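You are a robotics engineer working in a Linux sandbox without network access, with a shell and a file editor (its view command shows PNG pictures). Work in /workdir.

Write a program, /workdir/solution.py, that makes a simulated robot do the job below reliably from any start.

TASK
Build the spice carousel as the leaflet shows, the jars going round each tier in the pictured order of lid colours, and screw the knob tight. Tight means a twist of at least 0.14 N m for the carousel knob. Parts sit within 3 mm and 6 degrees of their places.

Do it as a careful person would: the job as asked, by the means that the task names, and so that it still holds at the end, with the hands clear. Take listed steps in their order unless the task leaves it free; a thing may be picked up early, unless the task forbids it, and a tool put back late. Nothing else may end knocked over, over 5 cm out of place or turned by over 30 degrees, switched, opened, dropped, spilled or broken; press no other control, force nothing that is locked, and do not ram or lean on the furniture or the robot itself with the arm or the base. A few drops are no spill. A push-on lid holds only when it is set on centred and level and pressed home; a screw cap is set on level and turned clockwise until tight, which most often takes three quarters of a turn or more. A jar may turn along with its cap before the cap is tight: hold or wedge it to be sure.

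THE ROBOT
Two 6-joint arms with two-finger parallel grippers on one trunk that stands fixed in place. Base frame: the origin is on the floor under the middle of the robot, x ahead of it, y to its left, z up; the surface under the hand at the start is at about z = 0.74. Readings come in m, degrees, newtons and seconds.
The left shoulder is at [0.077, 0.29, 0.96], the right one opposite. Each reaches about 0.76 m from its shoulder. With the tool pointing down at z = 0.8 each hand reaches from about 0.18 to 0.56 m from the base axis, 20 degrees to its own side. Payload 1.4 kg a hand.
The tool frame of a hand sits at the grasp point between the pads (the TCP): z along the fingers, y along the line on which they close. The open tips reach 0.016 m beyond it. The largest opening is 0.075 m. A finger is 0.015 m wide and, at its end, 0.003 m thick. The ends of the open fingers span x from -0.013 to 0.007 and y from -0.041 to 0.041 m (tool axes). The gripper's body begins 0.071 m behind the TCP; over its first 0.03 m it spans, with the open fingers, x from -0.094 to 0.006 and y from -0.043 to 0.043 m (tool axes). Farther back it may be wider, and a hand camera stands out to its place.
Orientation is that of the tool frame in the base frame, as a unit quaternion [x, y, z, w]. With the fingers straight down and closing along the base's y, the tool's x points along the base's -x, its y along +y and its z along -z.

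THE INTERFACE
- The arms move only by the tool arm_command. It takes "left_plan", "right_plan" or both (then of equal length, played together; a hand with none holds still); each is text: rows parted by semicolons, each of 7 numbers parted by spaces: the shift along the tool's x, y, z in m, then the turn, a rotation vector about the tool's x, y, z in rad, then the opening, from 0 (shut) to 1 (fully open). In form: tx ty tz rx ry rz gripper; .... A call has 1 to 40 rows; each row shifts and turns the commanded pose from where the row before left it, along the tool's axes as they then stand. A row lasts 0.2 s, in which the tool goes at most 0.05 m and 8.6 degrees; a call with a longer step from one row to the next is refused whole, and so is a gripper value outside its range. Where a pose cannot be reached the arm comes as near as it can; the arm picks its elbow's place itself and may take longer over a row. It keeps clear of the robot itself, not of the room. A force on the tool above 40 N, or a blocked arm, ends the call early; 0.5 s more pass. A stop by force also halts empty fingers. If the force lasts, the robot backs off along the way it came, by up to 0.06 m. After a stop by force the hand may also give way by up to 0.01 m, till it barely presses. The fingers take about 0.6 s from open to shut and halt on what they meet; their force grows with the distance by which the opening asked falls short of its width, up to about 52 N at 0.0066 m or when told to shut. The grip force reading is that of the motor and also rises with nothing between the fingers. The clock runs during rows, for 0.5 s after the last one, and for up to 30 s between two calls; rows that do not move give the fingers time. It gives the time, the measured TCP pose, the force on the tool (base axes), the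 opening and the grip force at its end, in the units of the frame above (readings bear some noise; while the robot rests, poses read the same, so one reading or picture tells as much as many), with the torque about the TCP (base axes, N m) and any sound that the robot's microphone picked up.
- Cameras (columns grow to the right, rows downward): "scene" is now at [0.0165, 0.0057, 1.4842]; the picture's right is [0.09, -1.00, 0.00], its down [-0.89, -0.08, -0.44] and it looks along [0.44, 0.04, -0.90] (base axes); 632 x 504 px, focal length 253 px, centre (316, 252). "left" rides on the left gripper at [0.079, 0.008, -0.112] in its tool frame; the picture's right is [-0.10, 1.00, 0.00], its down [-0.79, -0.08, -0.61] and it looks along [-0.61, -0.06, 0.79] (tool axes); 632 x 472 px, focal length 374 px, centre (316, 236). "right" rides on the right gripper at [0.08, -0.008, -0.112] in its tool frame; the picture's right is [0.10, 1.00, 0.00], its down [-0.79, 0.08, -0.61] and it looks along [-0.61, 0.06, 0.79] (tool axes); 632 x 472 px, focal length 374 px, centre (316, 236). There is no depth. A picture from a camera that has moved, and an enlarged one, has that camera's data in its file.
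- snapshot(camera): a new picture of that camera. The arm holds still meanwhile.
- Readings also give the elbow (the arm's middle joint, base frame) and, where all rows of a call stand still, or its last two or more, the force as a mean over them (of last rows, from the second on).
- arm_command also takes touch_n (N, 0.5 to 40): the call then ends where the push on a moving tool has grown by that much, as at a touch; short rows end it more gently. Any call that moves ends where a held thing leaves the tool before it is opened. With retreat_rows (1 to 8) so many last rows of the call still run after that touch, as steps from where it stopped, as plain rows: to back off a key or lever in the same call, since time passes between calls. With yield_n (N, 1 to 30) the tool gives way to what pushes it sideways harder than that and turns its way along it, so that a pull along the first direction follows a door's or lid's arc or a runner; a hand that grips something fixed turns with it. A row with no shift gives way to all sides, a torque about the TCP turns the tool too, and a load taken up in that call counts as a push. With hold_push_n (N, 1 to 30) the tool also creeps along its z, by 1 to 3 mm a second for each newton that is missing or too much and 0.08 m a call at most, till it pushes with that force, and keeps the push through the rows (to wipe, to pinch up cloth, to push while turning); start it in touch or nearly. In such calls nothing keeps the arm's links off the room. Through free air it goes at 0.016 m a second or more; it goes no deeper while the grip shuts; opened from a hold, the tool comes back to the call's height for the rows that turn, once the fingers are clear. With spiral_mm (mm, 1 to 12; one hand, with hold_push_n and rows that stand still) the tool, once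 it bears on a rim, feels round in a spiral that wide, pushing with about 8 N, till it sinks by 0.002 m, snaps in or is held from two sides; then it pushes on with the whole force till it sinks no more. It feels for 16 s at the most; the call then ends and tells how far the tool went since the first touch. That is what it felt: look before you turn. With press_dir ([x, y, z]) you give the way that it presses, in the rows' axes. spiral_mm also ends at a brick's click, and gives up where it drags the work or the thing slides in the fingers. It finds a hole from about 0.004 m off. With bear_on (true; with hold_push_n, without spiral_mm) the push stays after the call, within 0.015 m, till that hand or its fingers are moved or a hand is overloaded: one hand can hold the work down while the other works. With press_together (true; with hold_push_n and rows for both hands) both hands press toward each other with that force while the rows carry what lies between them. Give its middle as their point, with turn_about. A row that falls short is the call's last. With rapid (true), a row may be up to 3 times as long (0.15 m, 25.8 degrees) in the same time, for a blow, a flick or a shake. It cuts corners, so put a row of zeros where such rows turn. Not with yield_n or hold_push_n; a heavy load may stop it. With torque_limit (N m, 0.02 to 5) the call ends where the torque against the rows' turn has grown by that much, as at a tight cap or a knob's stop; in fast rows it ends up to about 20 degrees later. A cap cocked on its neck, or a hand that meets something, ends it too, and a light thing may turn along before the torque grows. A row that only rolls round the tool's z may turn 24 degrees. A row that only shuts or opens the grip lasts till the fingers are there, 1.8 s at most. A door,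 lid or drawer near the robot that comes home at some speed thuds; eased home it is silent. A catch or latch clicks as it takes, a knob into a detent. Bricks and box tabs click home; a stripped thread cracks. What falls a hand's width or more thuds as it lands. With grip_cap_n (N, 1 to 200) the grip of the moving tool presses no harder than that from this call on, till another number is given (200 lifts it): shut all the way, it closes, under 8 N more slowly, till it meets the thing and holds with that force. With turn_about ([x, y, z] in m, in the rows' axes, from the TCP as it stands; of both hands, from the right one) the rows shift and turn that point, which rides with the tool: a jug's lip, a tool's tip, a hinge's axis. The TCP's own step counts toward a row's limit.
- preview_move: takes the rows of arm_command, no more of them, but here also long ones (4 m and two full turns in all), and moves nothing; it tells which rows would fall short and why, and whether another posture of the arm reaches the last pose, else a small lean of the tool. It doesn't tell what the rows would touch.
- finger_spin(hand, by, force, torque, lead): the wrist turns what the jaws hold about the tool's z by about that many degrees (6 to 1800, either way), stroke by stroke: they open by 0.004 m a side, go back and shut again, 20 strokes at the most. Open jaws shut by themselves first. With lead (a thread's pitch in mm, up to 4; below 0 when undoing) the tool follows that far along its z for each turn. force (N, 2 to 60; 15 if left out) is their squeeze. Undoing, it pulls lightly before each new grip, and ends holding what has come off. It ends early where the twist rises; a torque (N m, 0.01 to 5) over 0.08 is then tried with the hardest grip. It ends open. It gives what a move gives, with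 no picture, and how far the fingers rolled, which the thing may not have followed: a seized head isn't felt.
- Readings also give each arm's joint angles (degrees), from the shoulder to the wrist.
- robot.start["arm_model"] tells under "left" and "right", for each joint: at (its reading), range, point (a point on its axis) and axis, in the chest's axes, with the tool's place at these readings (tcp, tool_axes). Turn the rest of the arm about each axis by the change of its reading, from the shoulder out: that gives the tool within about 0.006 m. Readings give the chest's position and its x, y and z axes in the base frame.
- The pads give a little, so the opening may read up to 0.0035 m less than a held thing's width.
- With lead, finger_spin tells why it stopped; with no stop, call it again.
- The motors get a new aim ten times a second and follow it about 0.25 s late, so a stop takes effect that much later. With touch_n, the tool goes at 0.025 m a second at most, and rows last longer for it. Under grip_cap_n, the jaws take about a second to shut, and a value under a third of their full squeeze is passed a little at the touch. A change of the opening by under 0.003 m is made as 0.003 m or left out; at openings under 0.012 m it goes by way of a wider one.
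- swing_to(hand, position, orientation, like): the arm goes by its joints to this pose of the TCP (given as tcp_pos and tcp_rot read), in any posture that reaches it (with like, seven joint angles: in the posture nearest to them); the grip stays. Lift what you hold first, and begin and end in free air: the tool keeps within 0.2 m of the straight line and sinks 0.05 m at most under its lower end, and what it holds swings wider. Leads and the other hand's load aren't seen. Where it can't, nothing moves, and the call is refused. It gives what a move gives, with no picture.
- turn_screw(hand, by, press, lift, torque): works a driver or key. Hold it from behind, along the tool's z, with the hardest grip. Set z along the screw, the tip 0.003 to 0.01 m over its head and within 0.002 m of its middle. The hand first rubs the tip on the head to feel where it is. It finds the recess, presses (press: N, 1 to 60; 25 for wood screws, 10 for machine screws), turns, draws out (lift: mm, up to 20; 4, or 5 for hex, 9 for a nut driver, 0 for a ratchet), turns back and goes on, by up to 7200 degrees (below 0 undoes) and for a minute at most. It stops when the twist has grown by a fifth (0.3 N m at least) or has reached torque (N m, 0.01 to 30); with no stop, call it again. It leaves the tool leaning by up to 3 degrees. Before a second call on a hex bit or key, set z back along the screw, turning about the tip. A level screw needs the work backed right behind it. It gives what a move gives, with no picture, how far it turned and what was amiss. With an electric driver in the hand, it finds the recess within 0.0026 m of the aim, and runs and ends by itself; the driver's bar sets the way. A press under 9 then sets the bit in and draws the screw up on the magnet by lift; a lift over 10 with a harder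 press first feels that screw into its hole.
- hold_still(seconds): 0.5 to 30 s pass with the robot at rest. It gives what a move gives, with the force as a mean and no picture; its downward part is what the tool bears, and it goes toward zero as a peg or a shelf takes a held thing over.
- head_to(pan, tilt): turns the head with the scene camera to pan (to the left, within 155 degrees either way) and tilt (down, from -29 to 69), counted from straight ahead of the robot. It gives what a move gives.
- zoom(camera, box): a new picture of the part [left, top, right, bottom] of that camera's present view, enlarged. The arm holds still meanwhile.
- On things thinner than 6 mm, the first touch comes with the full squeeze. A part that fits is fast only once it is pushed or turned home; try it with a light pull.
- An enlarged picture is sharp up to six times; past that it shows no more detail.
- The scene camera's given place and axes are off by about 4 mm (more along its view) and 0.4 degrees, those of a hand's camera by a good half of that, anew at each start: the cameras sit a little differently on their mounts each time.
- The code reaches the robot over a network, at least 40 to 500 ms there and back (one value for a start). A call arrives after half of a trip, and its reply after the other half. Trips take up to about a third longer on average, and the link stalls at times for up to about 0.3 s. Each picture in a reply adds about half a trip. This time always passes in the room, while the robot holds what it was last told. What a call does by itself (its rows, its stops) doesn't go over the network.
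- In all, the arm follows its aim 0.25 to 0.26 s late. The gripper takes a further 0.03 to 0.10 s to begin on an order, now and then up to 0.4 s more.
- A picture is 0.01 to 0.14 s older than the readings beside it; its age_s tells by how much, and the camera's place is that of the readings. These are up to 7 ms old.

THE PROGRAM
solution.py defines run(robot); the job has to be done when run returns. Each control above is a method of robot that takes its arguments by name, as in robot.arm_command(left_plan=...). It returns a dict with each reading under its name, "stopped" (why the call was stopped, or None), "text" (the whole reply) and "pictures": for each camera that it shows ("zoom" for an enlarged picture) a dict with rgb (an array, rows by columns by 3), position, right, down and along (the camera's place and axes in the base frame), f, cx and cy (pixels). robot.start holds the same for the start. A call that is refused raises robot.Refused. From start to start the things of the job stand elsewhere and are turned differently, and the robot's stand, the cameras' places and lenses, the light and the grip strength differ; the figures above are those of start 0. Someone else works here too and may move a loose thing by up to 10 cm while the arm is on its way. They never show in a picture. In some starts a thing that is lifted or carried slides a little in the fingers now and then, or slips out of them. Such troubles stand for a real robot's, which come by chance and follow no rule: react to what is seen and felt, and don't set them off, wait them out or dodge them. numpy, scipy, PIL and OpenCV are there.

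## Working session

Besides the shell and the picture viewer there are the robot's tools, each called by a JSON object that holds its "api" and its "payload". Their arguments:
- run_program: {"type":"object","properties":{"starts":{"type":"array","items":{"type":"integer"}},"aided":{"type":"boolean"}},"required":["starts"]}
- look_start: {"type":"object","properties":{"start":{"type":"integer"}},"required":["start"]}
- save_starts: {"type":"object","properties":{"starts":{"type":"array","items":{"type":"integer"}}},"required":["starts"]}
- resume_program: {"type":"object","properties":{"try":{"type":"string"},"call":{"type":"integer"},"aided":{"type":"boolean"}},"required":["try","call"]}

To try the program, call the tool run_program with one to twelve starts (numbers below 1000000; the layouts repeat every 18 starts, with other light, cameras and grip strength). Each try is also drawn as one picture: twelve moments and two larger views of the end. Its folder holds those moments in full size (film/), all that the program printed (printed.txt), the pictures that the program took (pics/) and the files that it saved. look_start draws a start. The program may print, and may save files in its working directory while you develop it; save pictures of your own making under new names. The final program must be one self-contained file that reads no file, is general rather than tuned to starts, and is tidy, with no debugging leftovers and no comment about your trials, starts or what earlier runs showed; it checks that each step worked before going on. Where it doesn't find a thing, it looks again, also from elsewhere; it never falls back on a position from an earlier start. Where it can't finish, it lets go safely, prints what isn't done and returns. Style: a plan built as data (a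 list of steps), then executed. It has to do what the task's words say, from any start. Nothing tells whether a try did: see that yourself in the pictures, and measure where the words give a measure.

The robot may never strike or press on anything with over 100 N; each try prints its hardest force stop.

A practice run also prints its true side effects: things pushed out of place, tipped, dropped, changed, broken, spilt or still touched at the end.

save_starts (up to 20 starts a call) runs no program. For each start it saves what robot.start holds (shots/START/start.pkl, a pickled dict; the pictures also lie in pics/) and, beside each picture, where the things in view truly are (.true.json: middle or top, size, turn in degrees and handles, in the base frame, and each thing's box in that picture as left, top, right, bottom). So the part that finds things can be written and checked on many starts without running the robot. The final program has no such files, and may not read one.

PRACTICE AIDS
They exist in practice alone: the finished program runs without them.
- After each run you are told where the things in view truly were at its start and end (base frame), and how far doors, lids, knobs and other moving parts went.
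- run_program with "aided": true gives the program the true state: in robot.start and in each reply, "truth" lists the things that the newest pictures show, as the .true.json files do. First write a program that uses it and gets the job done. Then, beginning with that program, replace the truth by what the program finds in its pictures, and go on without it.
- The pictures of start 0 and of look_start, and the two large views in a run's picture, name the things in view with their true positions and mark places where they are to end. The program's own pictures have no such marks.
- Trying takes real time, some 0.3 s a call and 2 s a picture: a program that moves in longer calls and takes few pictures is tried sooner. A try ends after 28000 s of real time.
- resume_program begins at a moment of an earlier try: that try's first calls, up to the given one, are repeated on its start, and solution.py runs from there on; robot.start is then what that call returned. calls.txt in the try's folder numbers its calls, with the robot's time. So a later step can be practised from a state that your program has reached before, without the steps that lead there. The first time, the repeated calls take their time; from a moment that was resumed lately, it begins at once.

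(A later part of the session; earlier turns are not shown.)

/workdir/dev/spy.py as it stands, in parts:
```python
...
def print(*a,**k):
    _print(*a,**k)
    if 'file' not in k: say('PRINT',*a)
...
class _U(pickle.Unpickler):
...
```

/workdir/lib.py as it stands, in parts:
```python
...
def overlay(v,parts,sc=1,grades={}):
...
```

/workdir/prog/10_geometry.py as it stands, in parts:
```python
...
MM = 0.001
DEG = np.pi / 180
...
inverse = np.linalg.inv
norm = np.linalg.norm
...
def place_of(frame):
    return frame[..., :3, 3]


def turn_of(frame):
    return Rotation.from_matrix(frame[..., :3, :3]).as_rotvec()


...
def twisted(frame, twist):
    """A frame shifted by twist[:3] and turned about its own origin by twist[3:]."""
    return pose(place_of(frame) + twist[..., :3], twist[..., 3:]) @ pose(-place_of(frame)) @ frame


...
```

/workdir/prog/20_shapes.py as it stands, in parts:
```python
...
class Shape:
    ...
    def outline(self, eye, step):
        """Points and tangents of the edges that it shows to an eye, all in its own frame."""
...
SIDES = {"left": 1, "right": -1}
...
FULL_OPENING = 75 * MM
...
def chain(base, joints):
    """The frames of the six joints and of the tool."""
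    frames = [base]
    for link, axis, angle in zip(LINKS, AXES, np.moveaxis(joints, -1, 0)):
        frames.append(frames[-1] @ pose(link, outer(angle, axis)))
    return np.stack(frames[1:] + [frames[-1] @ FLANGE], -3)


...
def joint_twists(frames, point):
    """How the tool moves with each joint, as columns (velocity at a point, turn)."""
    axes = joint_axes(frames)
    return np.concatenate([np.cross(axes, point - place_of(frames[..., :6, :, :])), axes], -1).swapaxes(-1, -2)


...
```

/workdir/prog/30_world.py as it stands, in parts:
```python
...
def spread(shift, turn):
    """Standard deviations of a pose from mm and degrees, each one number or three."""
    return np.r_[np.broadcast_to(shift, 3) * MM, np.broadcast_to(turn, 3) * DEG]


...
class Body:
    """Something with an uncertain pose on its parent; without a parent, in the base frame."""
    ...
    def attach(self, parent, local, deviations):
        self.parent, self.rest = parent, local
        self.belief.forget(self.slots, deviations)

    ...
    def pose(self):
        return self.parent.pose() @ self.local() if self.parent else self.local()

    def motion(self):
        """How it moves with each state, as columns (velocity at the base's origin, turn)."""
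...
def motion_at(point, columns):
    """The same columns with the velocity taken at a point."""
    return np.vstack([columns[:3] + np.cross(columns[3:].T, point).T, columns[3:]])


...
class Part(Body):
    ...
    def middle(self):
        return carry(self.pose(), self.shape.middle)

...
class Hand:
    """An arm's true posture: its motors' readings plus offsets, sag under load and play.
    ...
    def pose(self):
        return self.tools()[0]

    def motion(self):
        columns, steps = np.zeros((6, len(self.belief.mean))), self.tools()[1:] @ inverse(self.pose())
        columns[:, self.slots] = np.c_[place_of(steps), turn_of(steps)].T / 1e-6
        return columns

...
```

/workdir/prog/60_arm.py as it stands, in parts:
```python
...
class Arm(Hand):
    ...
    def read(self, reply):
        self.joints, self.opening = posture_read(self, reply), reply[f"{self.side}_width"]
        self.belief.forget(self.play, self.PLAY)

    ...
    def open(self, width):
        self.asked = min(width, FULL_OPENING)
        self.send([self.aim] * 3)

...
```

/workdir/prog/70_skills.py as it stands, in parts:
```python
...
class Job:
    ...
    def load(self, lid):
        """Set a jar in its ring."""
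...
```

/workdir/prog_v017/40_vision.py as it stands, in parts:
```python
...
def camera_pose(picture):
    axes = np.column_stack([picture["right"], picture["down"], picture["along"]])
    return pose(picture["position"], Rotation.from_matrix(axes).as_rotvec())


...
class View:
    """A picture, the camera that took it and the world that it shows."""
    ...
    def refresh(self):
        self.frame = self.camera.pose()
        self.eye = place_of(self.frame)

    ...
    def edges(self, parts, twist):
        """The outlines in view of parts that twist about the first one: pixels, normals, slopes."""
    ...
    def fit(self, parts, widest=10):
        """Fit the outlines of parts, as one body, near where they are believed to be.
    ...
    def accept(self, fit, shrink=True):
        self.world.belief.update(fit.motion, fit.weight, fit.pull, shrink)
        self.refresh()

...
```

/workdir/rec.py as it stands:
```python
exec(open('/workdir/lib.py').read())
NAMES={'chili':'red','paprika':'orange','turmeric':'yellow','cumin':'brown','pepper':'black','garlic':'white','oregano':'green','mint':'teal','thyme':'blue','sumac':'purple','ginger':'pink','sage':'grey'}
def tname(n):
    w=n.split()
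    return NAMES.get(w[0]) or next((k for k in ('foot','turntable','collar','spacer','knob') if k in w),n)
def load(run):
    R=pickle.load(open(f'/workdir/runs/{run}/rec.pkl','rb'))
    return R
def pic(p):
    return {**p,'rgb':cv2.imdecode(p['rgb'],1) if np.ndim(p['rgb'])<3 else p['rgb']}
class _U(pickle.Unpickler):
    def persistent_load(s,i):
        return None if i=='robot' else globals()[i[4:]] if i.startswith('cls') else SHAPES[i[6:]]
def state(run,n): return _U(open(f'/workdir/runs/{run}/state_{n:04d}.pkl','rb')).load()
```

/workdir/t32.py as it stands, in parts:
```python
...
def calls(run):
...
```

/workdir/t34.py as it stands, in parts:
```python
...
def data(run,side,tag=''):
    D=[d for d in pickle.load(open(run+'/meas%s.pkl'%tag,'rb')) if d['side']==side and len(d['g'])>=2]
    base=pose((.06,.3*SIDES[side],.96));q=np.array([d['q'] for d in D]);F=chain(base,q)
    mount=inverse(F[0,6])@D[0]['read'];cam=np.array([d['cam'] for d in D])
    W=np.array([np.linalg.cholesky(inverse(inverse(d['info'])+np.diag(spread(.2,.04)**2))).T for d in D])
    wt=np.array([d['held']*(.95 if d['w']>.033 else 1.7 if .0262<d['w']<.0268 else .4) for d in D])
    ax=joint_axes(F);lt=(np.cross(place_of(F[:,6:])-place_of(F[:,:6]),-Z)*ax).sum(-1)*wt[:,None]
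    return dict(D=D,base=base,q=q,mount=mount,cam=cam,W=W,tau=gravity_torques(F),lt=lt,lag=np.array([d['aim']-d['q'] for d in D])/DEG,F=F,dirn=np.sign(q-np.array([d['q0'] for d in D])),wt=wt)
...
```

```bash
cd /workdir; cat prog/10_geometry.py | sed -n 1,145p | head -80; grep -n "def \|^[A-Z_]* = " prog/20_shapes.py | cut -c1-200
```

```text
# ---------------------------------------------------------------------------- geometry

MM = 0.001
DEG = np.pi / 180
X, Y, Z = np.eye(3)
inverse = np.linalg.inv
norm = np.linalg.norm
outer = np.multiply.outer


def pose(place=(0, 0, 0), turn=(0, 0, 0)):
    """4 x 4 transforms from places and rotation vectors."""
    place, turn = np.broadcast_arrays(np.asarray(place, float), np.asarray(turn, float))
    frame = np.zeros(place.shape[:-1] + (4, 4))
    rotation = Rotation.from_rotvec(turn.reshape(-1, 3).copy()).as_matrix()
    frame[..., :3, :3] = rotation.reshape(place.shape + (3,))
    frame[..., :3, 3] = place
    frame[..., 3, 3] = 1
    return frame


def place_of(frame):
    return frame[..., :3, 3]


def turn_of(frame):
    return Rotation.from_matrix(frame[..., :3, :3]).as_rotvec()


def carry(frame, points):
    """Points given in a frame, in that frame's parent."""
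    return points @ frame[..., :3, :3].swapaxes(-1, -2) + frame[..., None, :3, 3]


def twisted(frame, twist):
    """A frame shifted by twist[:3] and turned about its own origin by twist[3:]."""
    return pose(place_of(frame) + twist[..., :3], twist[..., 3:]) @ pose(-place_of(frame)) @ frame


def raised(frame, height, slanted=False):
    """A frame moved up by a height: straight, or slanted along its own z."""
    way = frame[..., :3, 2] / frame[..., 2:3, 2] if slanted else Z
    return pose(np.asarray(height)[..., None] * way) @ frame


def bearing(vector):
    return np.arctan2(vector[..., 1], vector[..., 0])


def circle(count):
    angles = np.arange(count) * 2 * np.pi / count
    return outer(np.cos(angles), X) + outer(np.sin(angles), Y)


def grid(*axes):
    return np.stack(np.meshgrid(*axes, indexing="ij"), -1).reshape(-1, len(axes))


class Rods:
    """Solid cylinders, each a row of: one end (3), the other end (3), the radius."""

    def __init__(self, rows):
        self.rows = np.reshape(rows, (-1, 7))
        self.start, self.radius = self.rows[:, :3], self.rows[:, 6]
        span = self.rows[:, 3:6] - self.start
        self.length = norm(span, axis=1)
        self.axis = span / self.length[:, None]

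    def moved(self, frame):
        ends = carry(frame, self.rows[:, :6].reshape(-1, 3)).reshape(-1, 6)
        return Rods(np.c_[ends, self.radius])

    def _split(self, points):
        """Each point's height along each rod, and its squared distance from the axis."""
        along = points @ self.axis.T - (self.start * self.axis).sum(1)
        whole = (points**2).sum(1)[:, None] - 2 * points @ self.start.T + (self.start**2).sum(1)
        return along, np.maximum(whole - along**2, 0)

    def distance(self, points):
4:TABLE = 0.74
5:RINGS = 57 * MM * circle(6) * (1, -1, 1)  # a turntable's jar rings, clockwise from above
11:LIDS = {
17:SPICES = {
24:COLOURS = {"foot": [IRON], "turntable": [OAK], "collar": [BRASS], "spacer": [IRON], "knob": [WALNUT, BRASS],
30:def profile(points, creases=(), axis_at=(0, 0, 0)):
35:def rod(radius, bottom, top, axis_at=(0, 0, 0)):
47:    def __init__(self, profiles, rods, face, grip=0, tips=(), weight=0.4, bands=()):
55:    def width(self, held):
62:    def lying(self):
67:    def outline(self, eye, step):
94:SHAPES = {
123:LEAN = pose(turn=30.7 * DEG * Y)
124:LEAFLET = Block.around(np.vstack([carry(LEAN, grid((0, 0.01), (-0.215, 0.215), (0, 0.303))),
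126:DRAWINGS = [(0.154, 0.207, IRON), (0.052, 0.2, (0.75, 0.75, 0.78)), (-0.05, 0.222, OAK),
133:SIDES = {"left": 1, "right": -1}
134:LINKS = np.array([(0, 0, 0), (0.02, 0, 0), (0, 0, 0.264), (0.245, 0, 0.06), (0, 0, -0.074), (0, 0, 0)])
135:AXES = np.array([Z, Y, Y, Y, X, Z])
136:FLANGE = pose((-0.044, 0, -0.1663), np.pi * Y)
137:LOWEST = np.array([-148, -88, -64, -178, -88, -118]) * DEG  # the elbow is kept from stretching fully
138:HIGHEST = np.array([148, 118, 85, -2, 88, 118]) * DEG
139:MASSES = np.array([0, 1.2, 1.0, 0.8, 0, 0.9])
140:MASS_CENTRES = np.array([(0, 0, 0), (0, 0, 0.13), (0.12, 0, 0.03), (0, 0, -0.04), (0, 0, 0), (0, 0, -0.06)])
141:LIMBS = ((1, 2, 0.05), (2, 3, 0.055), (3, 4, 0.06))  # from joint, to joint, radius
142:FULL_OPENING = 75 * MM
143:ROOM = 0.64  # how far the arms may go to either side
144:PLATE = Block.around(grid((-0.12, 0.164), (-0.43, 0.43), (0.79, 0.862)))
145:PLATE_EDGE = np.array([[(0.1626, -0.25, 0.86), (0.1626, 0.25, 0.86)]])
146:PLINTHS = Rods([(0.06, y, 0.85, 0.06, y, 1.0, 0.06) for y in (-0.3, 0.3)] + [(-0.03, 0, 0.85, -0.03, 0, 1.5, 0.045)])
149:PAD = 8 * MM * Z  # the point between the pads that goes on a part's axis
150:FINGER = [np.vstack([grid((-9, 7), (0, 3), (16,)), grid((-47, 7), (0, 22), (-48,))]) * MM,
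152:FINGER_EDGES = np.array([[(6.9, 2.6, 12), (6.9, 6.1, -8)], [(6.9, 7.4, -14), (6.9, 20, -44)],
154:PALM = [grid((-94, 7), (-43, 43), (-63, -101)) * MM, grid((-76, -12), (-32, 32), (-101, -170)) * MM]
155:CAMERA = [grid((70, 100), (-21, 6), (-108, -135)) * MM, grid((-12, 70), (-16, 10), (-116, -128)) * MM]
158:def chain(base, joints):
166:def joint_axes(frames):
170:def joint_twists(frames, point):
176:def gravity_torques(frames):
183:def solve_joints(base, tool):
201:def slack(joints):
206:def tool_turn(heading, tilt):
```

```bash
cd /workdir; cat t32.py t33.py t34.py; cat lib.py; cat t39.py t40.py
```

```text
exec(open('rec.py').read())
def calls(run):
    R=pickle.load(open(run+'/rec.pkl','rb'));b=Belief();H={s:Hand(b,s) for s in SIDES}
    q={s:posture_read(H[s],R[0][3]) for s in SIDES};cmd={s:chain(H[s].base,q[s])[6] for s in SIDES}
    for n,name,k,r in R[1:]:
        if name=='swing_to':
            s=k['hand'];cmd[s]=pose(k['position'],Rotation.from_quat(k['orientation']).as_rotvec());q[s]=posture_read(H[s],r)
        if name=='arm_command':
            s='left' if 'left_plan' in k else 'right';A=[]
            for row in k[s+'_plan'].split(';'):
                v=np.array(row.split(),float);cmd[s]=cmd[s]@pose(v[:3],v[3:6]);A.append(solve_joints(H[s].base,cmd[s]))
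            q1=posture_read(H[s],r)
            yield dict(n=n,side=s,aims=np.array(A),q0=q[s],q1=q1,k=k,w=r[s+'_width'],g=r[s+'_finger_force'],tau=gravity_torques(chain(H[s].base,q1)),F=r[s+'_wrist_force'],T=r[s+'_torque'],base=H[s].base)
            q[s]=q1
if __name__=='__main__':
  for run in sorted(glob.glob('runs/017_*')):
    C=list(calls(run))
    for s in SIDES:
        print(run,s)
        for j in range(6):
            rows=[]
            for c in C:
                A=c['aims']
                if c['side']!=s or c['k'].get('rapid') or len(A)<9: continue
                d=np.sign(A[-2,j]-A[-1,j]);mv=(c['q1'][j]-c['q0'][j])*d
                if abs(A[-2,j]-A[-1,j])<.1*DEG or mv<2*DEG or (A[-2,j]-A[len(A)*2//3-2,j])*d<.3*DEG: continue
                lag=(A[-2,j]-c['q1'][j])*d/DEG;held=c['g']>10
                lever=np.cross(place_of(chain(c['base'],c['q1'])[6])-place_of(chain(c['base'],c['q1'])[j]),-Z)@joint_axes(chain(c['base'],c['q1']))[j]
                rows.append((lag,1,abs(c['tau'][j]),d,d*held*lever*(c['w']>.03),d*held*lever*(.0262<c['w']<.0268)))
            r=np.array(rows);x=np.linalg.lstsq(r[:,1:],r[:,0],rcond=1e-3)[0]
            print('  j',j,len(r),'const,tau,bias,jar,tt',x,'res %.2f'%np.std(r[:,0]-r[:,1:]@x),'raw %.2f %.2f'%(r[:,0].mean(),r[:,0].std()),'tau',r[:,2].min().round(1),r[:,2].max().round(1))
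# measure the hand cameras' true poses with parts at their true places
exec(open('t32.py').read().split("if __name__")[0])
def measure(run):
    R=pickle.load(open(run+'/rec.pkl','rb'));job=_U(open(sorted(glob.glob(run+'/state*'))[0],'rb')).load();w=job.world;b=w.belief
    Hand.PLAY=np.array([.3,.3,.3,.7,.7,.5])*DEG
    for a in job.arms: a.stand.loosen(spread((4,4,1),.2))
    C={c['n']:c for c in calls(run)};out=[];last={}
    for n,name,k,r in R[1:]:
        if n in C: last[C[n]['side']]=C[n]
        if 'left_joint angles' in r: rd=r
        if name!='snapshot' or k['camera']=='scene': continue
        r={**rd,**r}
        for a in job.arms: a.read(r)
        a=job.arms[list(SIDES).index(k['camera'])];free=list(w.parts);good=[]
        for p in w.parts: p.known=False
        for t in r['truth']:
            p=next((p for p in free if p.name==tname(t['name'])),None)
            if not p or p.name=='knob': continue
            free.remove(p);p.known=True;c=np.array(t['centre']);held=r[a.side+'_finger_force']>10 and norm(c-place_of(a.pose()))<.05
            p.attach(None,pose(c-p.shape.height/2*Z,(t['yaw']*DEG+(YAW if p.name=='turntable' else 0))*Z),spread(.5,(.1,.1,.5)) if c[2]<.776 or p.name=='foot' else spread(1,(1,1,1)))
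            if not held: good.append(p)
        if os.environ.get('SIDE',a.side)!=a.side: continue
        P=pic(r['pictures'][a.side]);P['f']*=float(os.environ.get('FS',1));v=View(w,a.camera,P)
        if not good: continue
        f=v.fit(good,14)
        if f: v.accept(f,False)
        g=[]
        for p in sorted(good,key=lambda p:-len(p.outline(v,p.pose())[0])):
            f=v.fit([p],3)
            if f:
                g.append(f.grade)
                if f.grade>.72: v.accept(f)
        real=a.camera;first=real.pose();keep=(b.mean.copy(),b.cov.copy())
        for p in good: p.attach(None,p.rest,spread(.4,(.1,.1,.5)) if p.rest[2,3]<.742 else spread(.8,(1,1,1)))
        v.camera=Body(b,None,first,spread(15,4));v.refresh();g=[]
        for p in sorted(good,key=lambda p:-len(p.outline(v,p.pose())[0])):
            f=v.fit([p],1.5)
            if f and f.grade>.75: v.accept(f);g.append(f.grade)
        cam,info=v.camera.pose(),inverse(b.cov[-6:,-6:]);b.mean,b.cov=keep
        sd=np.sqrt(np.diag(b.cov)[a.play])/DEG;c=last[a.side]
        out.append(dict(n=n,side=a.side,q=a.joints,cam=cam,read=camera_pose(r['pictures'][a.side]),info=info,play=b.mean[a.play].copy(),cov=b.cov[np.ix_(a.play,a.play)].copy(),g=g,held=r[a.side+'_finger_force']>10,w=r[a.side+'_width'],aim=c['aims'][-1],aims=c['aims'],q0=c['q0'],F=r[a.side+'_wrist_force'],T=r[a.side+'_torque']))
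        print(n,a.side[0],'H' if out[-1]['held'] else ' ','%d %.2f'%(len(g),np.median(g) if g else 0),'play',(b.mean[a.play]/DEG).round(1),'tau',gravity_torques(chain(a.base,a.joints))[1:5].round(2),'lag',((c['aims'][-1]-a.joints)/DEG).round(1),flush=True)
    pickle.dump(out,open(run+'/meas%s.pkl'%os.environ.get('FS',''),'wb'))
YAW=0
if __name__=='__main__':
    run=sys.argv[1];job=_U(open(sorted(glob.glob(run+'/state*'))[0],'rb')).load();R=pickle.load(open(run+'/rec.pkl','rb'))
    for t in R[0][3]['truth']:
        if 'turntable' in t['name']:
            p=min(job.world.parts,key=lambda p:norm(p.middle()[0]-t['centre']));YAW=((turn_of(p.pose())[2]/DEG-t['yaw']+15)%60-15);print(YAW);YAW=round(YAW/30)*30*DEG
    measure(run)
exec(open('rec.py').read())
from scipy.optimize import least_squares
def data(run,side,tag=''):
    D=[d for d in pickle.load(open(run+'/meas%s.pkl'%tag,'rb')) if d['side']==side and len(d['g'])>=2]
    base=pose((.06,.3*SIDES[side],.96));q=np.array([d['q'] for d in D]);F=chain(base,q)
    mount=inverse(F[0,6])@D[0]['read'];cam=np.array([d['cam'] for d in D])
    W=np.array([np.linalg.cholesky(inverse(inverse(d['info'])+np.diag(spread(.2,.04)**2))).T for d in D])
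    wt=np.array([d['held']*(.95 if d['w']>.033 else 1.7 if .0262<d['w']<.0268 else .4) for d in D])
    ax=joint_axes(F);lt=(np.cross(place_of(F[:,6:])-place_of(F[:,:6]),-Z)*ax).sum(-1)*wt[:,None]
    return dict(D=D,base=base,q=q,mount=mount,cam=cam,W=W,tau=gravity_torques(F),lt=lt,lag=np.array([d['aim']-d['q'] for d in D])/DEG,F=F,dirn=np.sign(q-np.array([d['q0'] for d in D])),wt=wt)
def fit(d,feats,show=False):
    # feats: list of (joint, values)
    q=d['q'];A=np.zeros((len(q),6,len(feats)))
    for i,(j,v) in enumerate(feats): A[:,j,i]=v
    def res(x,raw=False):
        T=chain(twisted(d['base'],x[:6]*spread(1,1)),q+(x[12:18]+A@x[18:])*DEG)[:,6]@twisted(d['mount'],x[6:12]*spread(1,1))
        e=np.c_[place_of(d['cam'])-place_of(T),turn_of(d['cam']@inverse(T))]
        if raw: return e
        return np.r_[np.einsum('nij,nj->ni',d['W'],e).ravel(),x[:6]/(7,7,2,.5,.5,.5),x[6:12]/(2,2,2,.3,.3,.3),x[12:]/4]
    r=least_squares(res,np.zeros(18+len(feats)),loss='soft_l1',f_scale=2)
    return r.cost/len(q),r.x,res(r.x,True)
def cands(d):
    out={}
    for j in range(6):
        t=d['tau'][:,j]+d['lt'][:,j];q=d['q'][:,j]
        out[f'q{j}']=[(j,q)];out[f'sc{j}']=[(j,np.sin(q)),(j,np.cos(q))];out[f'sc2{j}']=[(j,np.sin(2*q)),(j,np.cos(2*q))];out[f'lag{j}']=[(j,d['lag'][:,j])];out[f'dir{j}']=[(j,d['dirn'][:,j])]
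        if 0<j<5: out[f'tau{j}']=[(j,t)];out[f'load{j}']=[(j,d['lt'][:,j])];out[f'held{j}']=[(j,d['wt'])]
        if j in(3,4): out[f'sign{j}']=[(j,np.tanh(t/.05))]
    return out
if __name__=='__main__':
  for run in sorted(glob.glob('runs/017_*')):
    for side in SIDES:
        d=data(run,side);c=cands(d);F=[];cost=fit(d,F)[0];print(run,side,len(d['q']),'none %.1f'%cost,'| old %.1f'%fit(d,[(j,d['tau'][:,j]) for j in range(1,5)])[0])
        for it in range(5):
            sc={k:fit(d,F+v) for k,v in c.items()};k=min(sc,key=lambda k:sc[k][0]);F+=c.pop(k)
            print('   ',k,'%.1f'%sc[k][0],sc[k][1][18:].round(2),'next',[(a,round(float(sc[a][0]),1)) for a in sorted(sc,key=lambda k:sc[k][0])[1:4]],flush=True)
import glob,os
os.environ['OPENBLAS_NUM_THREADS']='1'
for _f in sorted(glob.glob('/workdir/prog/[0-8]*.py')): exec(compile(open(_f).read(),_f,'exec'))
import pickle,time,sys
from PIL import Image
np.set_printoptions(precision=3,suppress=True,linewidth=170)
def overlay(v,parts,sc=1,grades={}):
    im=(np.clip(v.image*.62,0,1)**.8*255).astype(np.uint8)
    if sc!=1: im=cv2.resize(im,None,fx=sc,fy=sc,interpolation=cv2.INTER_CUBIC)
    for p in parts:
        u,n,s=v.edges([p],np.zeros(6))
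        for x in u: cv2.circle(im,tuple(((x+.5)*sc*16-8).astype(int)),14,(0,255,0) if grades.get(p,1)>SEEN else (255,0,255),-1,cv2.LINE_AA,4)
        if len(u): cv2.putText(im,p.name+(' %.2f'%grades[p] if p in grades else ''),tuple((u.max(0)*sc).astype(int)),0,.45,(0,0,255),1)
    return im
exec(open('t38.py').read().split("if __name__==")[0])
def solve(A,tw): return np.linalg.solve(A,np.broadcast_to(tw,(len(A),6))[...,None])[...,0]
def model2(kind,base,q,e,delta,p):
    J=q+e;tw=np.r_[delta,0,0,0];A=jac(chain(base,q if 'n' in kind else J));c=(8+p[0])*DEG
    dq=solve(A,tw)
    if 'd' in kind: dq=(A.swapaxes(1,2)@np.linalg.solve(A@A.swapaxes(1,2)+(.01*np.exp(p[1]/3))**2*np.eye(6),np.tile(tw,(len(J),1))[...,None]))[...,0]
    size=norm(dq,axis=1)/1.25 if '2' in kind else abs(dq).max(1)
    if 't' in kind: size=abs(dq+e).max(1)
    lam=np.minimum(1,c/(size+1e-9))
    if 's' in kind: lam=(1+(size/c)**(3*np.exp(p[1]/3)))**(-1/(3*np.exp(p[1]/3)))
    if 'e' in kind: return chain(base,J+dq.clip(-c,c))[:,6]
    if 'f' in kind:
        lam=np.clip((q[:,2]/DEG+75+3*p[0])/(50+3*p[1]),0,1)
    if 'g' in kind:
        lam=np.interp(q[:,2]/DEG,[-72,-58,-45,-35,-25,0,40],np.r_[p[:6]/5+(.2,.4,.6,.9,1,1),1])
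    if 'p' in kind: return pose(outer(lam,delta))@chain(base,J)[:,6]
    return chain(base,J+dq*lam[:,None])[:,6]
def mfit2(d,kind,x0):
    q=d['q']
    def res(x,raw=False):
        e=0*q+x[12:18]*DEG;e[:,1:5]+=x[18:22]*(d['tau']+d['lt'])[:,1:5]*DEG
        T=model2(kind,twisted(d['base'],np.r_[0,0,0,x[3:6]*DEG]),q,e,x[:3]*MM,x[22:])@twisted(d['mount'],x[6:12]*spread(1,1))
        e=np.c_[place_of(d['cam'])-place_of(T),turn_of(d['cam']@inverse(T))]
        if raw: return e
        return np.r_[np.einsum('nij,nj->ni',d['W'],e).ravel(),x[:6]/(17,17,7,.5,.5,.5),x[6:12]/(2,2,2,.3,.3,.3),x[12:18]/4,x[18:22]/(.05,.07,.4,.5),x[22:]/10]
    r=least_squares(res,x0,loss='soft_l1',f_scale=2,x_scale='jac',max_nfev=60)
    return r.cost/len(q),r.x,res(r.x,True)
if __name__=='__main__':
    d=data('runs/017_start5','right');x0=np.r_[24,-2.7,.8,0,-.6,0,1.8,-.6,3,.4,-.3,0,.4,.8,.3,4.7,1.3,2.8,.03,.02,.15,.6,np.zeros(6)]
    for kind in ('e','d','dn','fp','gp','t'):
        c,x,e=mfit2(d,kind,x0);print(repr(kind),'%.1f'%c,x.round(2).tolist(),flush=True)
    for D,r,W in zip(d['D'],e,d['W']):
        if norm(W@r)>6: print(D['n'],len(D['g']),(D['q']/DEG).round(),'mm',(r[:3]/MM).round(1),'deg',(r[3:]/DEG).round(1),'chi',(W@r).round())
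exec(open('t39.py').read().rsplit('if __name__',1)[0])
def mfit3(d,kind,x0):
    q=d['q']
    def res(x,raw=False):
        e=0*q+x[12:18]*DEG;e[:,1:5]+=x[18:22]*(d['tau']+d['lt'])[:,1:5]*DEG
        base=twisted(d['base'],np.r_[0,0,0,x[23:26]*DEG]) if 'b' in kind else d['base']
        J=q+e;F=chain(base,q if 'n' in kind else J);tw=np.tile(x[:6]*spread(1,1),(len(q),1))
        if 'o' in kind: tw[:,:3]+=np.cross(tw[:,3:],place_of(F[:,6])-place_of(base)-.3*X)
        dq=solve(jac(F),tw);lam=np.minimum(1,(8+x[22])*DEG/(abs(dq+e*('t' in kind)).max(1)+1e-9))
        T=(twisted(chain(base,J)[:,6],tw*lam[:,None]) if 'p' in kind else chain(base,J+dq*lam[:,None])[:,6])@twisted(d['mount'],x[6:12]*spread(1,1))
        e=np.c_[place_of(d['cam'])-place_of(T),turn_of(d['cam']@inverse(T))]
        if raw: return e
        return np.r_[np.einsum('nij,nj->ni',d['W'],e).ravel(),x[:6]/(17,17,7,1,1,1),x[6:12]/(2,2,2,.3,.3,.3),x[12:18]/4,x[18:22]/(.05,.07,.4,.5),x[22]/3,x[23:]/.5]
    r=least_squares(res,x0,loss='soft_l1',f_scale=2,x_scale='jac',max_nfev=60)
    return r.cost/len(q),r.x,res(r.x,True)
if __name__=='__main__':
  for run,side in [('runs/017_start5','right'),('runs/017_start0','left'),('runs/017_start3','right'),('runs/017_start5','left')]:
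    d=data(run,side);x0=np.r_[mfit(d,'cap')[1],0,0,0];print(run,side)
    for kind in ('','n','p','o','op','b'):
        c,x,e=mfit3(d,kind,x0);print('  ',repr(kind),'%.2f'%c,x.round(2).tolist(),flush=True)
```

```bash
cd /workdir; cat > t50.py <<'EOF'
# measure the hand cameras' true poses with parts at their true places (current API)
exec(open('t32.py').read().split("if __name__")[0])
def measure(run):
    R=pickle.load(open(run+'/rec.pkl','rb'));job=_U(open(sorted(glob.glob(run+'/state*'))[0],'rb')).load();w=job.world;b=w.belief
    Hand.PLAY=np.array([.4,.4,.4,.9,.9,.6])*DEG
    C={c['n']:c for c in calls(run)};out=[];last={}
    for n,name,k,r in R[1:]:
        if n in C: last[C[n]['side']]=C[n]
        if 'left_joint angles' in r: rd=r
        if name!='snapshot' or k['camera']=='scene': continue
        r={**rd,**r}
        for a in job.arms: a.read(r)
        a=job.arms[list(SIDES).index(k['camera'])];free=list(w.parts);good=[]
        for p in w.parts: p.known=False
        for t in r['truth']:
            p=next((p for p in free if p.name==tname(t['name'])),None)
            if not p or p.name=='knob': continue
            free.remove(p);p.known=True;c=np.array(t['centre']);held=r[a.side+'_finger_force']>10 and norm(c-place_of(a.pose()))<.05
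            p.attach(None,pose(c-p.shape.height/2*Z,(t['yaw']*DEG+(YAW if p.name=='turntable' else 0))*Z),spread(.5,(.1,.1,.5)) if c[2]<.776 or p.name=='foot' else spread(1,(1,1,1)))
            if not held and t['tilt']<5: good.append(p)
        P=pic(r['pictures'][a.side]);v=View(w,a.camera,P)
        if not good: continue
        if a.opening>FULL_OPENING-MM: pass
        f=v.fit(good,25)
        if f: v.accept(f,False)
        f=v.fit(good,6)
        if f: v.accept(f,False)
        g=[]
        for p in sorted(good,key=lambda p:-len(p.outline(v,p.pose())[0])):
            f=v.fit([p],3)
            if f:
                g.append(f.grade)
                if f.grade>.8: v.accept(f)
        real=a.camera;first=real.pose();keep=(b.mean.copy(),b.cov.copy())
        for p in good: p.attach(None,p.rest,spread(.4,(.1,.1,.5)) if p.rest[2,3]<.742 else spread(.8,(1,1,1)))
        v.camera=Body(b,None,first,spread(15,4));v.refresh();g=[]
        for p in sorted(good,key=lambda p:-len(p.outline(v,p.pose())[0])):
            f=v.fit([p],1.5)
            if f and f.grade>.8: v.accept(f);g.append(f.grade)
        cam,info=v.camera.pose(),inverse(b.cov[-6:,-6:]);b.mean,b.cov=keep
        c=last[a.side]
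        out.append(dict(n=n,side=a.side,q=a.joints,cam=cam,read=camera_pose(r['pictures'][a.side]),info=info,g=g,held=r[a.side+'_finger_force']>10,w=r[a.side+'_width'],aim=c['aims'][-1],aims=c['aims'],q0=c['q0'],F=r[a.side+'_wrist_force'],T=r[a.side+'_torque']))
    pickle.dump(out,open(run+'/meas.pkl','wb'))
YAW=0
if __name__=='__main__':
  for run in sys.argv[1:]:
    job=_U(open(sorted(glob.glob(run+'/state*'))[0],'rb')).load();R=pickle.load(open(run+'/rec.pkl','rb'))
    for t in R[0][3]['truth']:
        if 'turntable' in t['name']:
            p=min(job.world.parts,key=lambda p:norm(p.middle()[0]-t['centre']));YAW=((turn_of(p.pose())[2]/DEG-t['yaw']+15)%60-15);YAW=round(YAW/30)*30*DEG
    measure(run)
EOF
cat > t51.py <<'EOF'
exec(open('t39.py').read().rsplit('if __name__',1)[0])
def model(d,x,kind=''):
    q=d['q'];e=0*q+x[12:18]*DEG;e[:,1:5]+=x[18:22]*(d['tau']+d['lt'])[:,1:5]*DEG
    J=q+e;F=chain(d['base'],J);tw=x[:6]*spread(1,1)
    dq=(inverse(joint_twists(F,place_of(d['base'])))@tw);lam=np.minimum(1,(7.7+x[22])*DEG/(abs(dq).max(1)+1e-9))
    return chain(twisted(d['base'],tw*lam[:,None]),J)[:,6]@twisted(d['mount'],x[6:12]*spread(1,1)),lam,dq
def mf(d,x0,m=model,extra=()):
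    def res(x,raw=False):
        T=m(d,x)[0]
        e=np.c_[place_of(d['cam'])-place_of(T),turn_of(d['cam']@inverse(T))]
        if raw: return e
        return np.r_[np.einsum('nij,nj->ni',d['W'],e).ravel(),x[:6]/(17,17,7,1,1,1),x[6:12]/(2,2,2,.3,.3,.3),x[12:18]/4,x[18:22]/(.05,.07,.4,.5),x[22]/3,x[23:]/np.array(extra)]
    r=least_squares(res,x0,loss='soft_l1',f_scale=2,x_scale='jac',max_nfev=80)
    return r.cost/len(d['q']),r.x,res(r.x,True)
if __name__=='__main__':
  for run in sys.argv[1:]:
    for side in SIDES:
        d=data(run,side);c,x,e=mf(d,np.zeros(23));print(run,side,len(d['q']),'%.2f'%c,x.round(2).tolist())
        lam=model(d,x)[1]
        if os.environ.get('V'):
          for D,r,W,l in zip(d['D'],e,d['W'],lam):
            if norm(W@r)>float(os.environ['V']): print(D['n'],len(D['g']),(D['q']/DEG).round().tolist(),'lam %.2f'%l,'mm',(r[:3]/MM).round(1),'deg',(r[3:]/DEG).round(1),'chi %.0f'%norm(W@r))
EOF
time (python t50.py runs/022_start13 & python t50.py runs/022_start1; wait); V=5 python t51.py runs/022_start13
```

```text
runs/022_start13 left 31 2.84 [-9.18, 1.05, -1.5, 0.0, -1.12, 0.0, -3.04, 1.75, 2.24, 0.1, 0.06, -0.1, 0.0, 0.01, 0.36, -2.35, -0.1, 2.28, 0.06, 0.01, 0.19, 0.47, 0.0]
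135 6 [7.0, 8.0, 59.0, -76.0, -43.0, -75.0] lam 1.00 mm [ 0.2 -1.7  1.1] deg [ 0.4 -0.   0.1] chi 5
137 6 [7.0, 8.0, 59.0, -77.0, -43.0, -75.0] lam 1.00 mm [ 0.2 -1.5  1.2] deg [0.4 0.  0.2] chi 5
runs/022_start13 right 95 1.70 [-17.6, -2.42, 2.19, 0.26, -1.1, -0.24, 1.11, 1.17, 0.49, 0.11, -0.24, -0.05, 0.79, 0.55, 0.0, -4.27, -1.05, -1.81, 0.03, 0.03, 0.22, 0.66, 1.42]
real	1m13.865s
user	2m17.606s
sys	0m0.483s
```

```bash
cd /workdir; cat > t52.py <<'EOF'
exec(open('rec.py').read())
run=sys.argv[1]
for n in map(int,sys.argv[3:]):
    job=state(run,n);b=job.world.belief;a=job.arms[list(SIDES).index(sys.argv[2])]
    u=np.r_[spread(1,1),np.full(18,DEG)];sd=np.sqrt(np.diag(b.cov))
    print(n,'stand',(b.mean[a.slots]/u)[:6].round(2),'sd',(sd[a.slots]/u)[:6].round(2))
    print('   mount',(b.mean[a.camera.slots]/spread(1,1)).round(2),'sd',(sd[a.camera.slots]/spread(1,1)).round(2))
    print('   offs',(b.mean[a.slots]/u)[6:12].round(2),'sd',(sd[a.slots]/u)[6:12].round(2),'sag',(b.mean[a.slots]/u)[13:17].round(2))
EOF
ls runs/022_start13/state* | head -5; python t52.py 022_start13 left 29 55 129 153; sed -n 1,50p runs/022_start13/dev.txt | grep -v follow | cut -c1-250
```

```text
runs/022_start13/state_0029.pkl
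runs/022_start13/state_0055.pkl
runs/022_start13/state_0129.pkl
runs/022_start13/state_0153.pkl
runs/022_start13/state_0187.pkl
29 stand [-9.2  -0.48 -0.82  0.15 -0.75 -0.1 ] sd [2.17 2.59 2.57 0.3  0.37 0.6 ]
   mount [-2.74  1.22  2.9   0.07  0.07 -0.05] sd [0.38 0.5  0.64 0.15 0.16 0.18]
   offs [-0.21  0.2   0.07 -2.14  0.06  2.78] sd [0.67 0.62 0.76 0.68 0.42 0.54] sag [ 0.    0.   -0.06 -0.  ]
55 stand [-9.11 -0.51 -0.72  0.19 -0.74 -0.08] sd [2.14 2.55 2.56 0.29 0.36 0.6 ]
   mount [-2.74  1.22  2.9   0.07  0.07 -0.05] sd [0.38 0.5  0.64 0.15 0.16 0.18]
   offs [-0.17  0.21  0.03 -2.12  0.01  2.68] sd [0.67 0.62 0.75 0.68 0.42 0.53] sag [ 0.   -0.   -0.06 -0.  ]
129 stand [-10.42   3.98 -10.37   0.22  -1.26  -0.11] sd [1.08 1.21 1.97 0.16 0.24 0.49]
   mount [-2.72  1.05  2.61  0.03  0.11 -0.11] sd [0.33 0.46 0.58 0.13 0.13 0.17]
   offs [-0.2   0.83 -1.9  -0.82  0.08  2.94] sd [0.48 0.52 0.51 0.4  0.2  0.22] sag [-0.02  0.    0.44  0.21]
153 stand [-16.09   3.78  -2.89  -0.22  -1.64   0.11] sd [0.75 0.79 0.86 0.11 0.15 0.28]
   mount [-3.97  1.23  4.4   0.07  0.34 -0.05] sd [0.26 0.4  0.51 0.1  0.11 0.16]
   offs [-0.18  1.92 -1.53 -1.87  0.21  2.63] sd [0.25 0.32 0.28 0.23 0.15 0.19] sag [-0.02  0.03 -0.02 -0.78]
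#1 7.7s arm_command {'left_plan': 35} F[-1.2, -2.2, -2.9] T[-0.04, 0.01, -0.06] w75.0 g0 
#2 8.5s swing_to {'hand': 'left'} F[-1.0, -2.0, -2.9] T[-0.01, 0.03, -0.01] w75.0 g0 
#3 13.0s arm_command {'right_plan': 19} F[-0.2, 2.9, -2.1] T[0.04, 0.0, -0.01] w75.0 g0 
#4 13.8s swing_to {'hand': 'right'} F[-0.3, 2.4, -1.9] T[0.04, 0.02, -0.02] w75.0 g0 
#5 15.0s head_to {'pan': 0, 'tilt': 60} F[-0.4, 1.7, -1.8] T[0.05, 0.02, -0.03] w75.0 g0 
leaflet 0.9181335 [ 0.67 -0.06  0.74] [ 0.  0. -4.]
#15 view scene:  | missing ['foot', 'collar', 'turntable', 'white', 'black', 'brown', 'yellow', 'orange', 'red', 'spacer', 'turntable', 'collar', 'knob', 'grey', 'pink', 'purple', 'blue', 'teal', 'green']
      belief-truth foot [-539.    75.  -740.5] tilt 0.0/0 [0.539, -0.075, 0.834] 6.0
#15 search found [('foot', [541.0, -76.0], ''), ('collar', [551.0, 42.0], ''), ('turntable', [599.0, 291.0], ''), ('white', [304.0, 243.0], ''), ('black', [624.0, -327.0], ''), ('brown', [393.0, -90.0], ''), ('yellow', [515.0, 122.0], ''), ('orange',
#16 31.0s arm_command {'left_plan': 18} F[0.6, 0.1, 0.8] T[-0.03, -0.01, -0.03] w75.0 g0 
#17 31.9s swing_to {'hand': 'left'} F[1.9, -0.6, 0.5] T[-0.04, 0.01, 0.02] w75.0 g0 
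#18 view left: turntable 0.98 yellow 0.96 foot 1.00 collar 1.00 | missing []
      belief-truth foot [ 2.07 -0.88 -0.49] tilt 0.0/0 [0.539, -0.075, 0.834] 6.0
#19 38.9s arm_command {'left_plan': 27} F[0.3, 1.7, -0.7] T[0.01, -0.02, 0.0] w75.0 g0 
#20 39.7s swing_to {'hand': 'left'} F[-0.3, 0.5, 0.1] T[0.01, 0.01, 0.02] w75.0 g0 
#21 view left: brown 0.96 grey 0.98 knob 0.93 pink 0.98 teal 1.00 collar 1.00 red 1.00 | missing []
      belief-truth foot [ 1.97 -0.76 -0.49] tilt 0.0/0 [0.539, -0.075, 0.834] 6.0
#22 49.2s arm_command {'left_plan': 40} F[1.3, 0.2, 0.0] T[-0.01, -0.01, 0.0] w75.0 g0 
#23 50.1s swing_to {'hand': 'left'} F[0.0, -0.8, -0.2] T[0.05, 0.0, -0.01] w75.0 g0 
#24 54.6s arm_command {'right_plan': 19} F[0.0, -0.9, -0.6] T[0.05, 0.0, 0.06] w75.0 g0 
#25 55.5s swing_to {'hand': 'right'} F[0.6, 0.2, 0.1] T[0.04, 0.02, 0.03] w75.0 g0 
#26 view right: foot 0.98 turntable 1.00 green 0.99 purple 0.98 blue 0.97 black 0.95 orange 0.99 brown 0.96 collar 1.00 | missing []
      belief-truth foot [ 1.84 -0.61 -0.48] tilt 0.0/0 [0.539, -0.075, 0.834] 6.0
#27 62.6s arm_command {'right_plan': 27} F[0.8, 0.0, -1.1] T[0.01, 0.05, 0.01] w75.0 g0 
#28 63.4s swing_to {'hand': 'right'} F[0.7, -0.1, 0.0] T[0.05, 0.02, 0.02] w75.0 g0 
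#29 view right: red 0.99 pink 0.98 white 0.91 knob 0.98 spacer 1.00 | missing []
      belief-truth foot [ 1.85 -0.93 -0.48] tilt 0.0/0 [0.539, -0.075, 0.834] 6.0
=== state at call 29 ('make_room', 'carousel') t=63 cpu=14
=== state at call 29 ('thread', 'collar') t=63 cpu=15
   choice collar right cost 0.12 tilt 35 head 40 lift 90 slant 0 at [551.03  41.72 739.99]
#30 71.7s arm_command {'right_plan': 23} F[3.1, 1.7, 0.0] T[0.0, 0.03, 0.0] w43.9 g0 
#31 72.6s swing_to {'hand': 'right'} F[3.2, 1.3, 0.4] T[0.01, 0.05, 0.01] w43.9 g0 
#32 view right: turntable 0.95 yellow 0.97 collar 0.92 | missing []
      belief-truth foot [ 1.89 -0.93 -0.48] tilt 0.0/0 [0.539, -0.075, 0.834] 6.0 collar [ 0.41 -1.36 -0.01] tilt 0.0/0 [0.55, 0.043, 0.746] 160.0
#33 view scene: turntable 0.99 brown 0.95 yellow 0.98 knob 0.89 foot 1.00 red 0.97 collar 0.96 spacer 0.98 teal 0.92 | missing []
      belief-truth foot [ 1.7  -0.95 -0.48] tilt 0.0/0 [0.539, -0.075, 0.834] 6.0 collar [ 0.88 -1.25 -0.01] tilt 0.0/0 [0.55, 0.043, 0.746] 160.0
#34 76.9s arm_command {'right_plan': 12} F[0.8, 1.1, 0.0] T[0.05, 0.02, 0.02] w43.9 g0 
#35 view right: yellow 0.91 foot 1.00 collar 1.00 turntable 0.76 | missing []
      belief-truth foot [ 1.76 -0.8  -0.45] tilt 0.0/0 [0.539, -0.075, 0.834] 6.0 collar [ 0.65 -1.49 -0.04] tilt 0.0/0 [0.55, 0.043, 0.746] 160.0
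#36 81.8s arm_command {'right_plan': 17, 'rapid': True} F[2.8, 0.8, -0.6] T[-0.02, 0.01, -0.01] w43.9 g0 
      settle right err [ 0.03 -0.07 -0.05 -0.13 -0.06  0.02] mm [0.78 0.63 1.24] bias [ 0.02 -0.04 -0.02 -0.04 -0.01 -0.03]
```

```bash
cd /workdir; cat > t53.py <<'EOF'
exec(open('rec.py').read())
run='022_start13';job=state(run,55);R=load(run);w=job.world;b=w.belief;a=job.arms[0]
tt=min(w.parts,key=lambda p:norm(place_of(p.pose())-(.6,.29,.74)))
ims=[]
for n,name,k,r in R:
    if 'left_joint angles' in r: rd=r
    if n in (60,63,65,79,82,96,99):
        a.read(rd);keep=(b.mean.copy(),b.cov.copy())
        v=View(w,a.camera,pic(r['pictures']['left']));first=a.camera.pose()
        px,nm,sl=v.edges([tt],np.zeros(6));motion=motion_at(place_of(tt.pose()),tt.motion()-a.camera.motion());cov=motion@b.cov@motion.T
        ims.append(overlay(v,[tt]))
        print(n,'doubt px %.1f'%np.sqrt(((sl@cov)*sl).sum(1).mean()),'sd',np.sqrt(np.diag(cov))/spread(1,1),'age',r['pictures']['left'].get('age_s'))
        v.camera=Body(b,None,first,spread(4,1));v.refresh()
        for wd in (30,6,2):
            f=v.fit([tt],wd);v.accept(f,False)
        print('   free cam: grade %.2f'%f.grade,b.mean[v.camera.slots]/spread(1,1));ims.append(overlay(v,[tt]))
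        b.mean,b.cov=keep
cv2.imwrite('/tmp/m.png',np.vstack([np.hstack(ims[i:i+2]) for i in (0,2,6)])[...,::-1])
EOF
python t53.py
```

```text
60 doubt px 7.9 sd [2.814 3.804 3.06  0.33  0.472 0.327] age 0.11
   free cam: grade 0.93 [-1.353  2.503 -0.852 -0.157  0.542 -0.318]
63 doubt px 12.7 sd [3.086 3.604 3.461 0.331 0.491 0.327] age 0.114
   free cam: grade 0.84 [-1.859  3.417 -1.39  -0.082  0.34  -0.162]
65 doubt px 13.3 sd [3.077 3.662 3.491 0.334 0.495 0.328] age 0.124
   free cam: grade 0.82 [-2.035  2.902 -1.594 -0.064  0.305 -0.188]
79 doubt px 7.8 sd [2.813 3.841 3.203 0.335 0.524 0.325] age 0.109
   free cam: grade 0.91 [-1.994  3.81  -3.138 -0.566 -0.042  0.252]
82 doubt px 13.0 sd [3.019 3.639 3.505 0.335 0.536 0.324] age 0.107
   free cam: grade 0.85 [-1.898  3.417 -2.19  -0.315  0.242  0.032]
96 doubt px 7.7 sd [2.888 3.841 3.06  0.346 0.504 0.329] age 0.123
   free cam: grade 0.89 [-2.189  3.474 -2.785 -0.551 -0.024  0.129]
99 doubt px 12.1 sd [3.093 3.563 3.443 0.337 0.514 0.327] age 0.117
   free cam: grade 0.85 [-1.498  3.07  -1.394 -0.094  0.32  -0.046]
```

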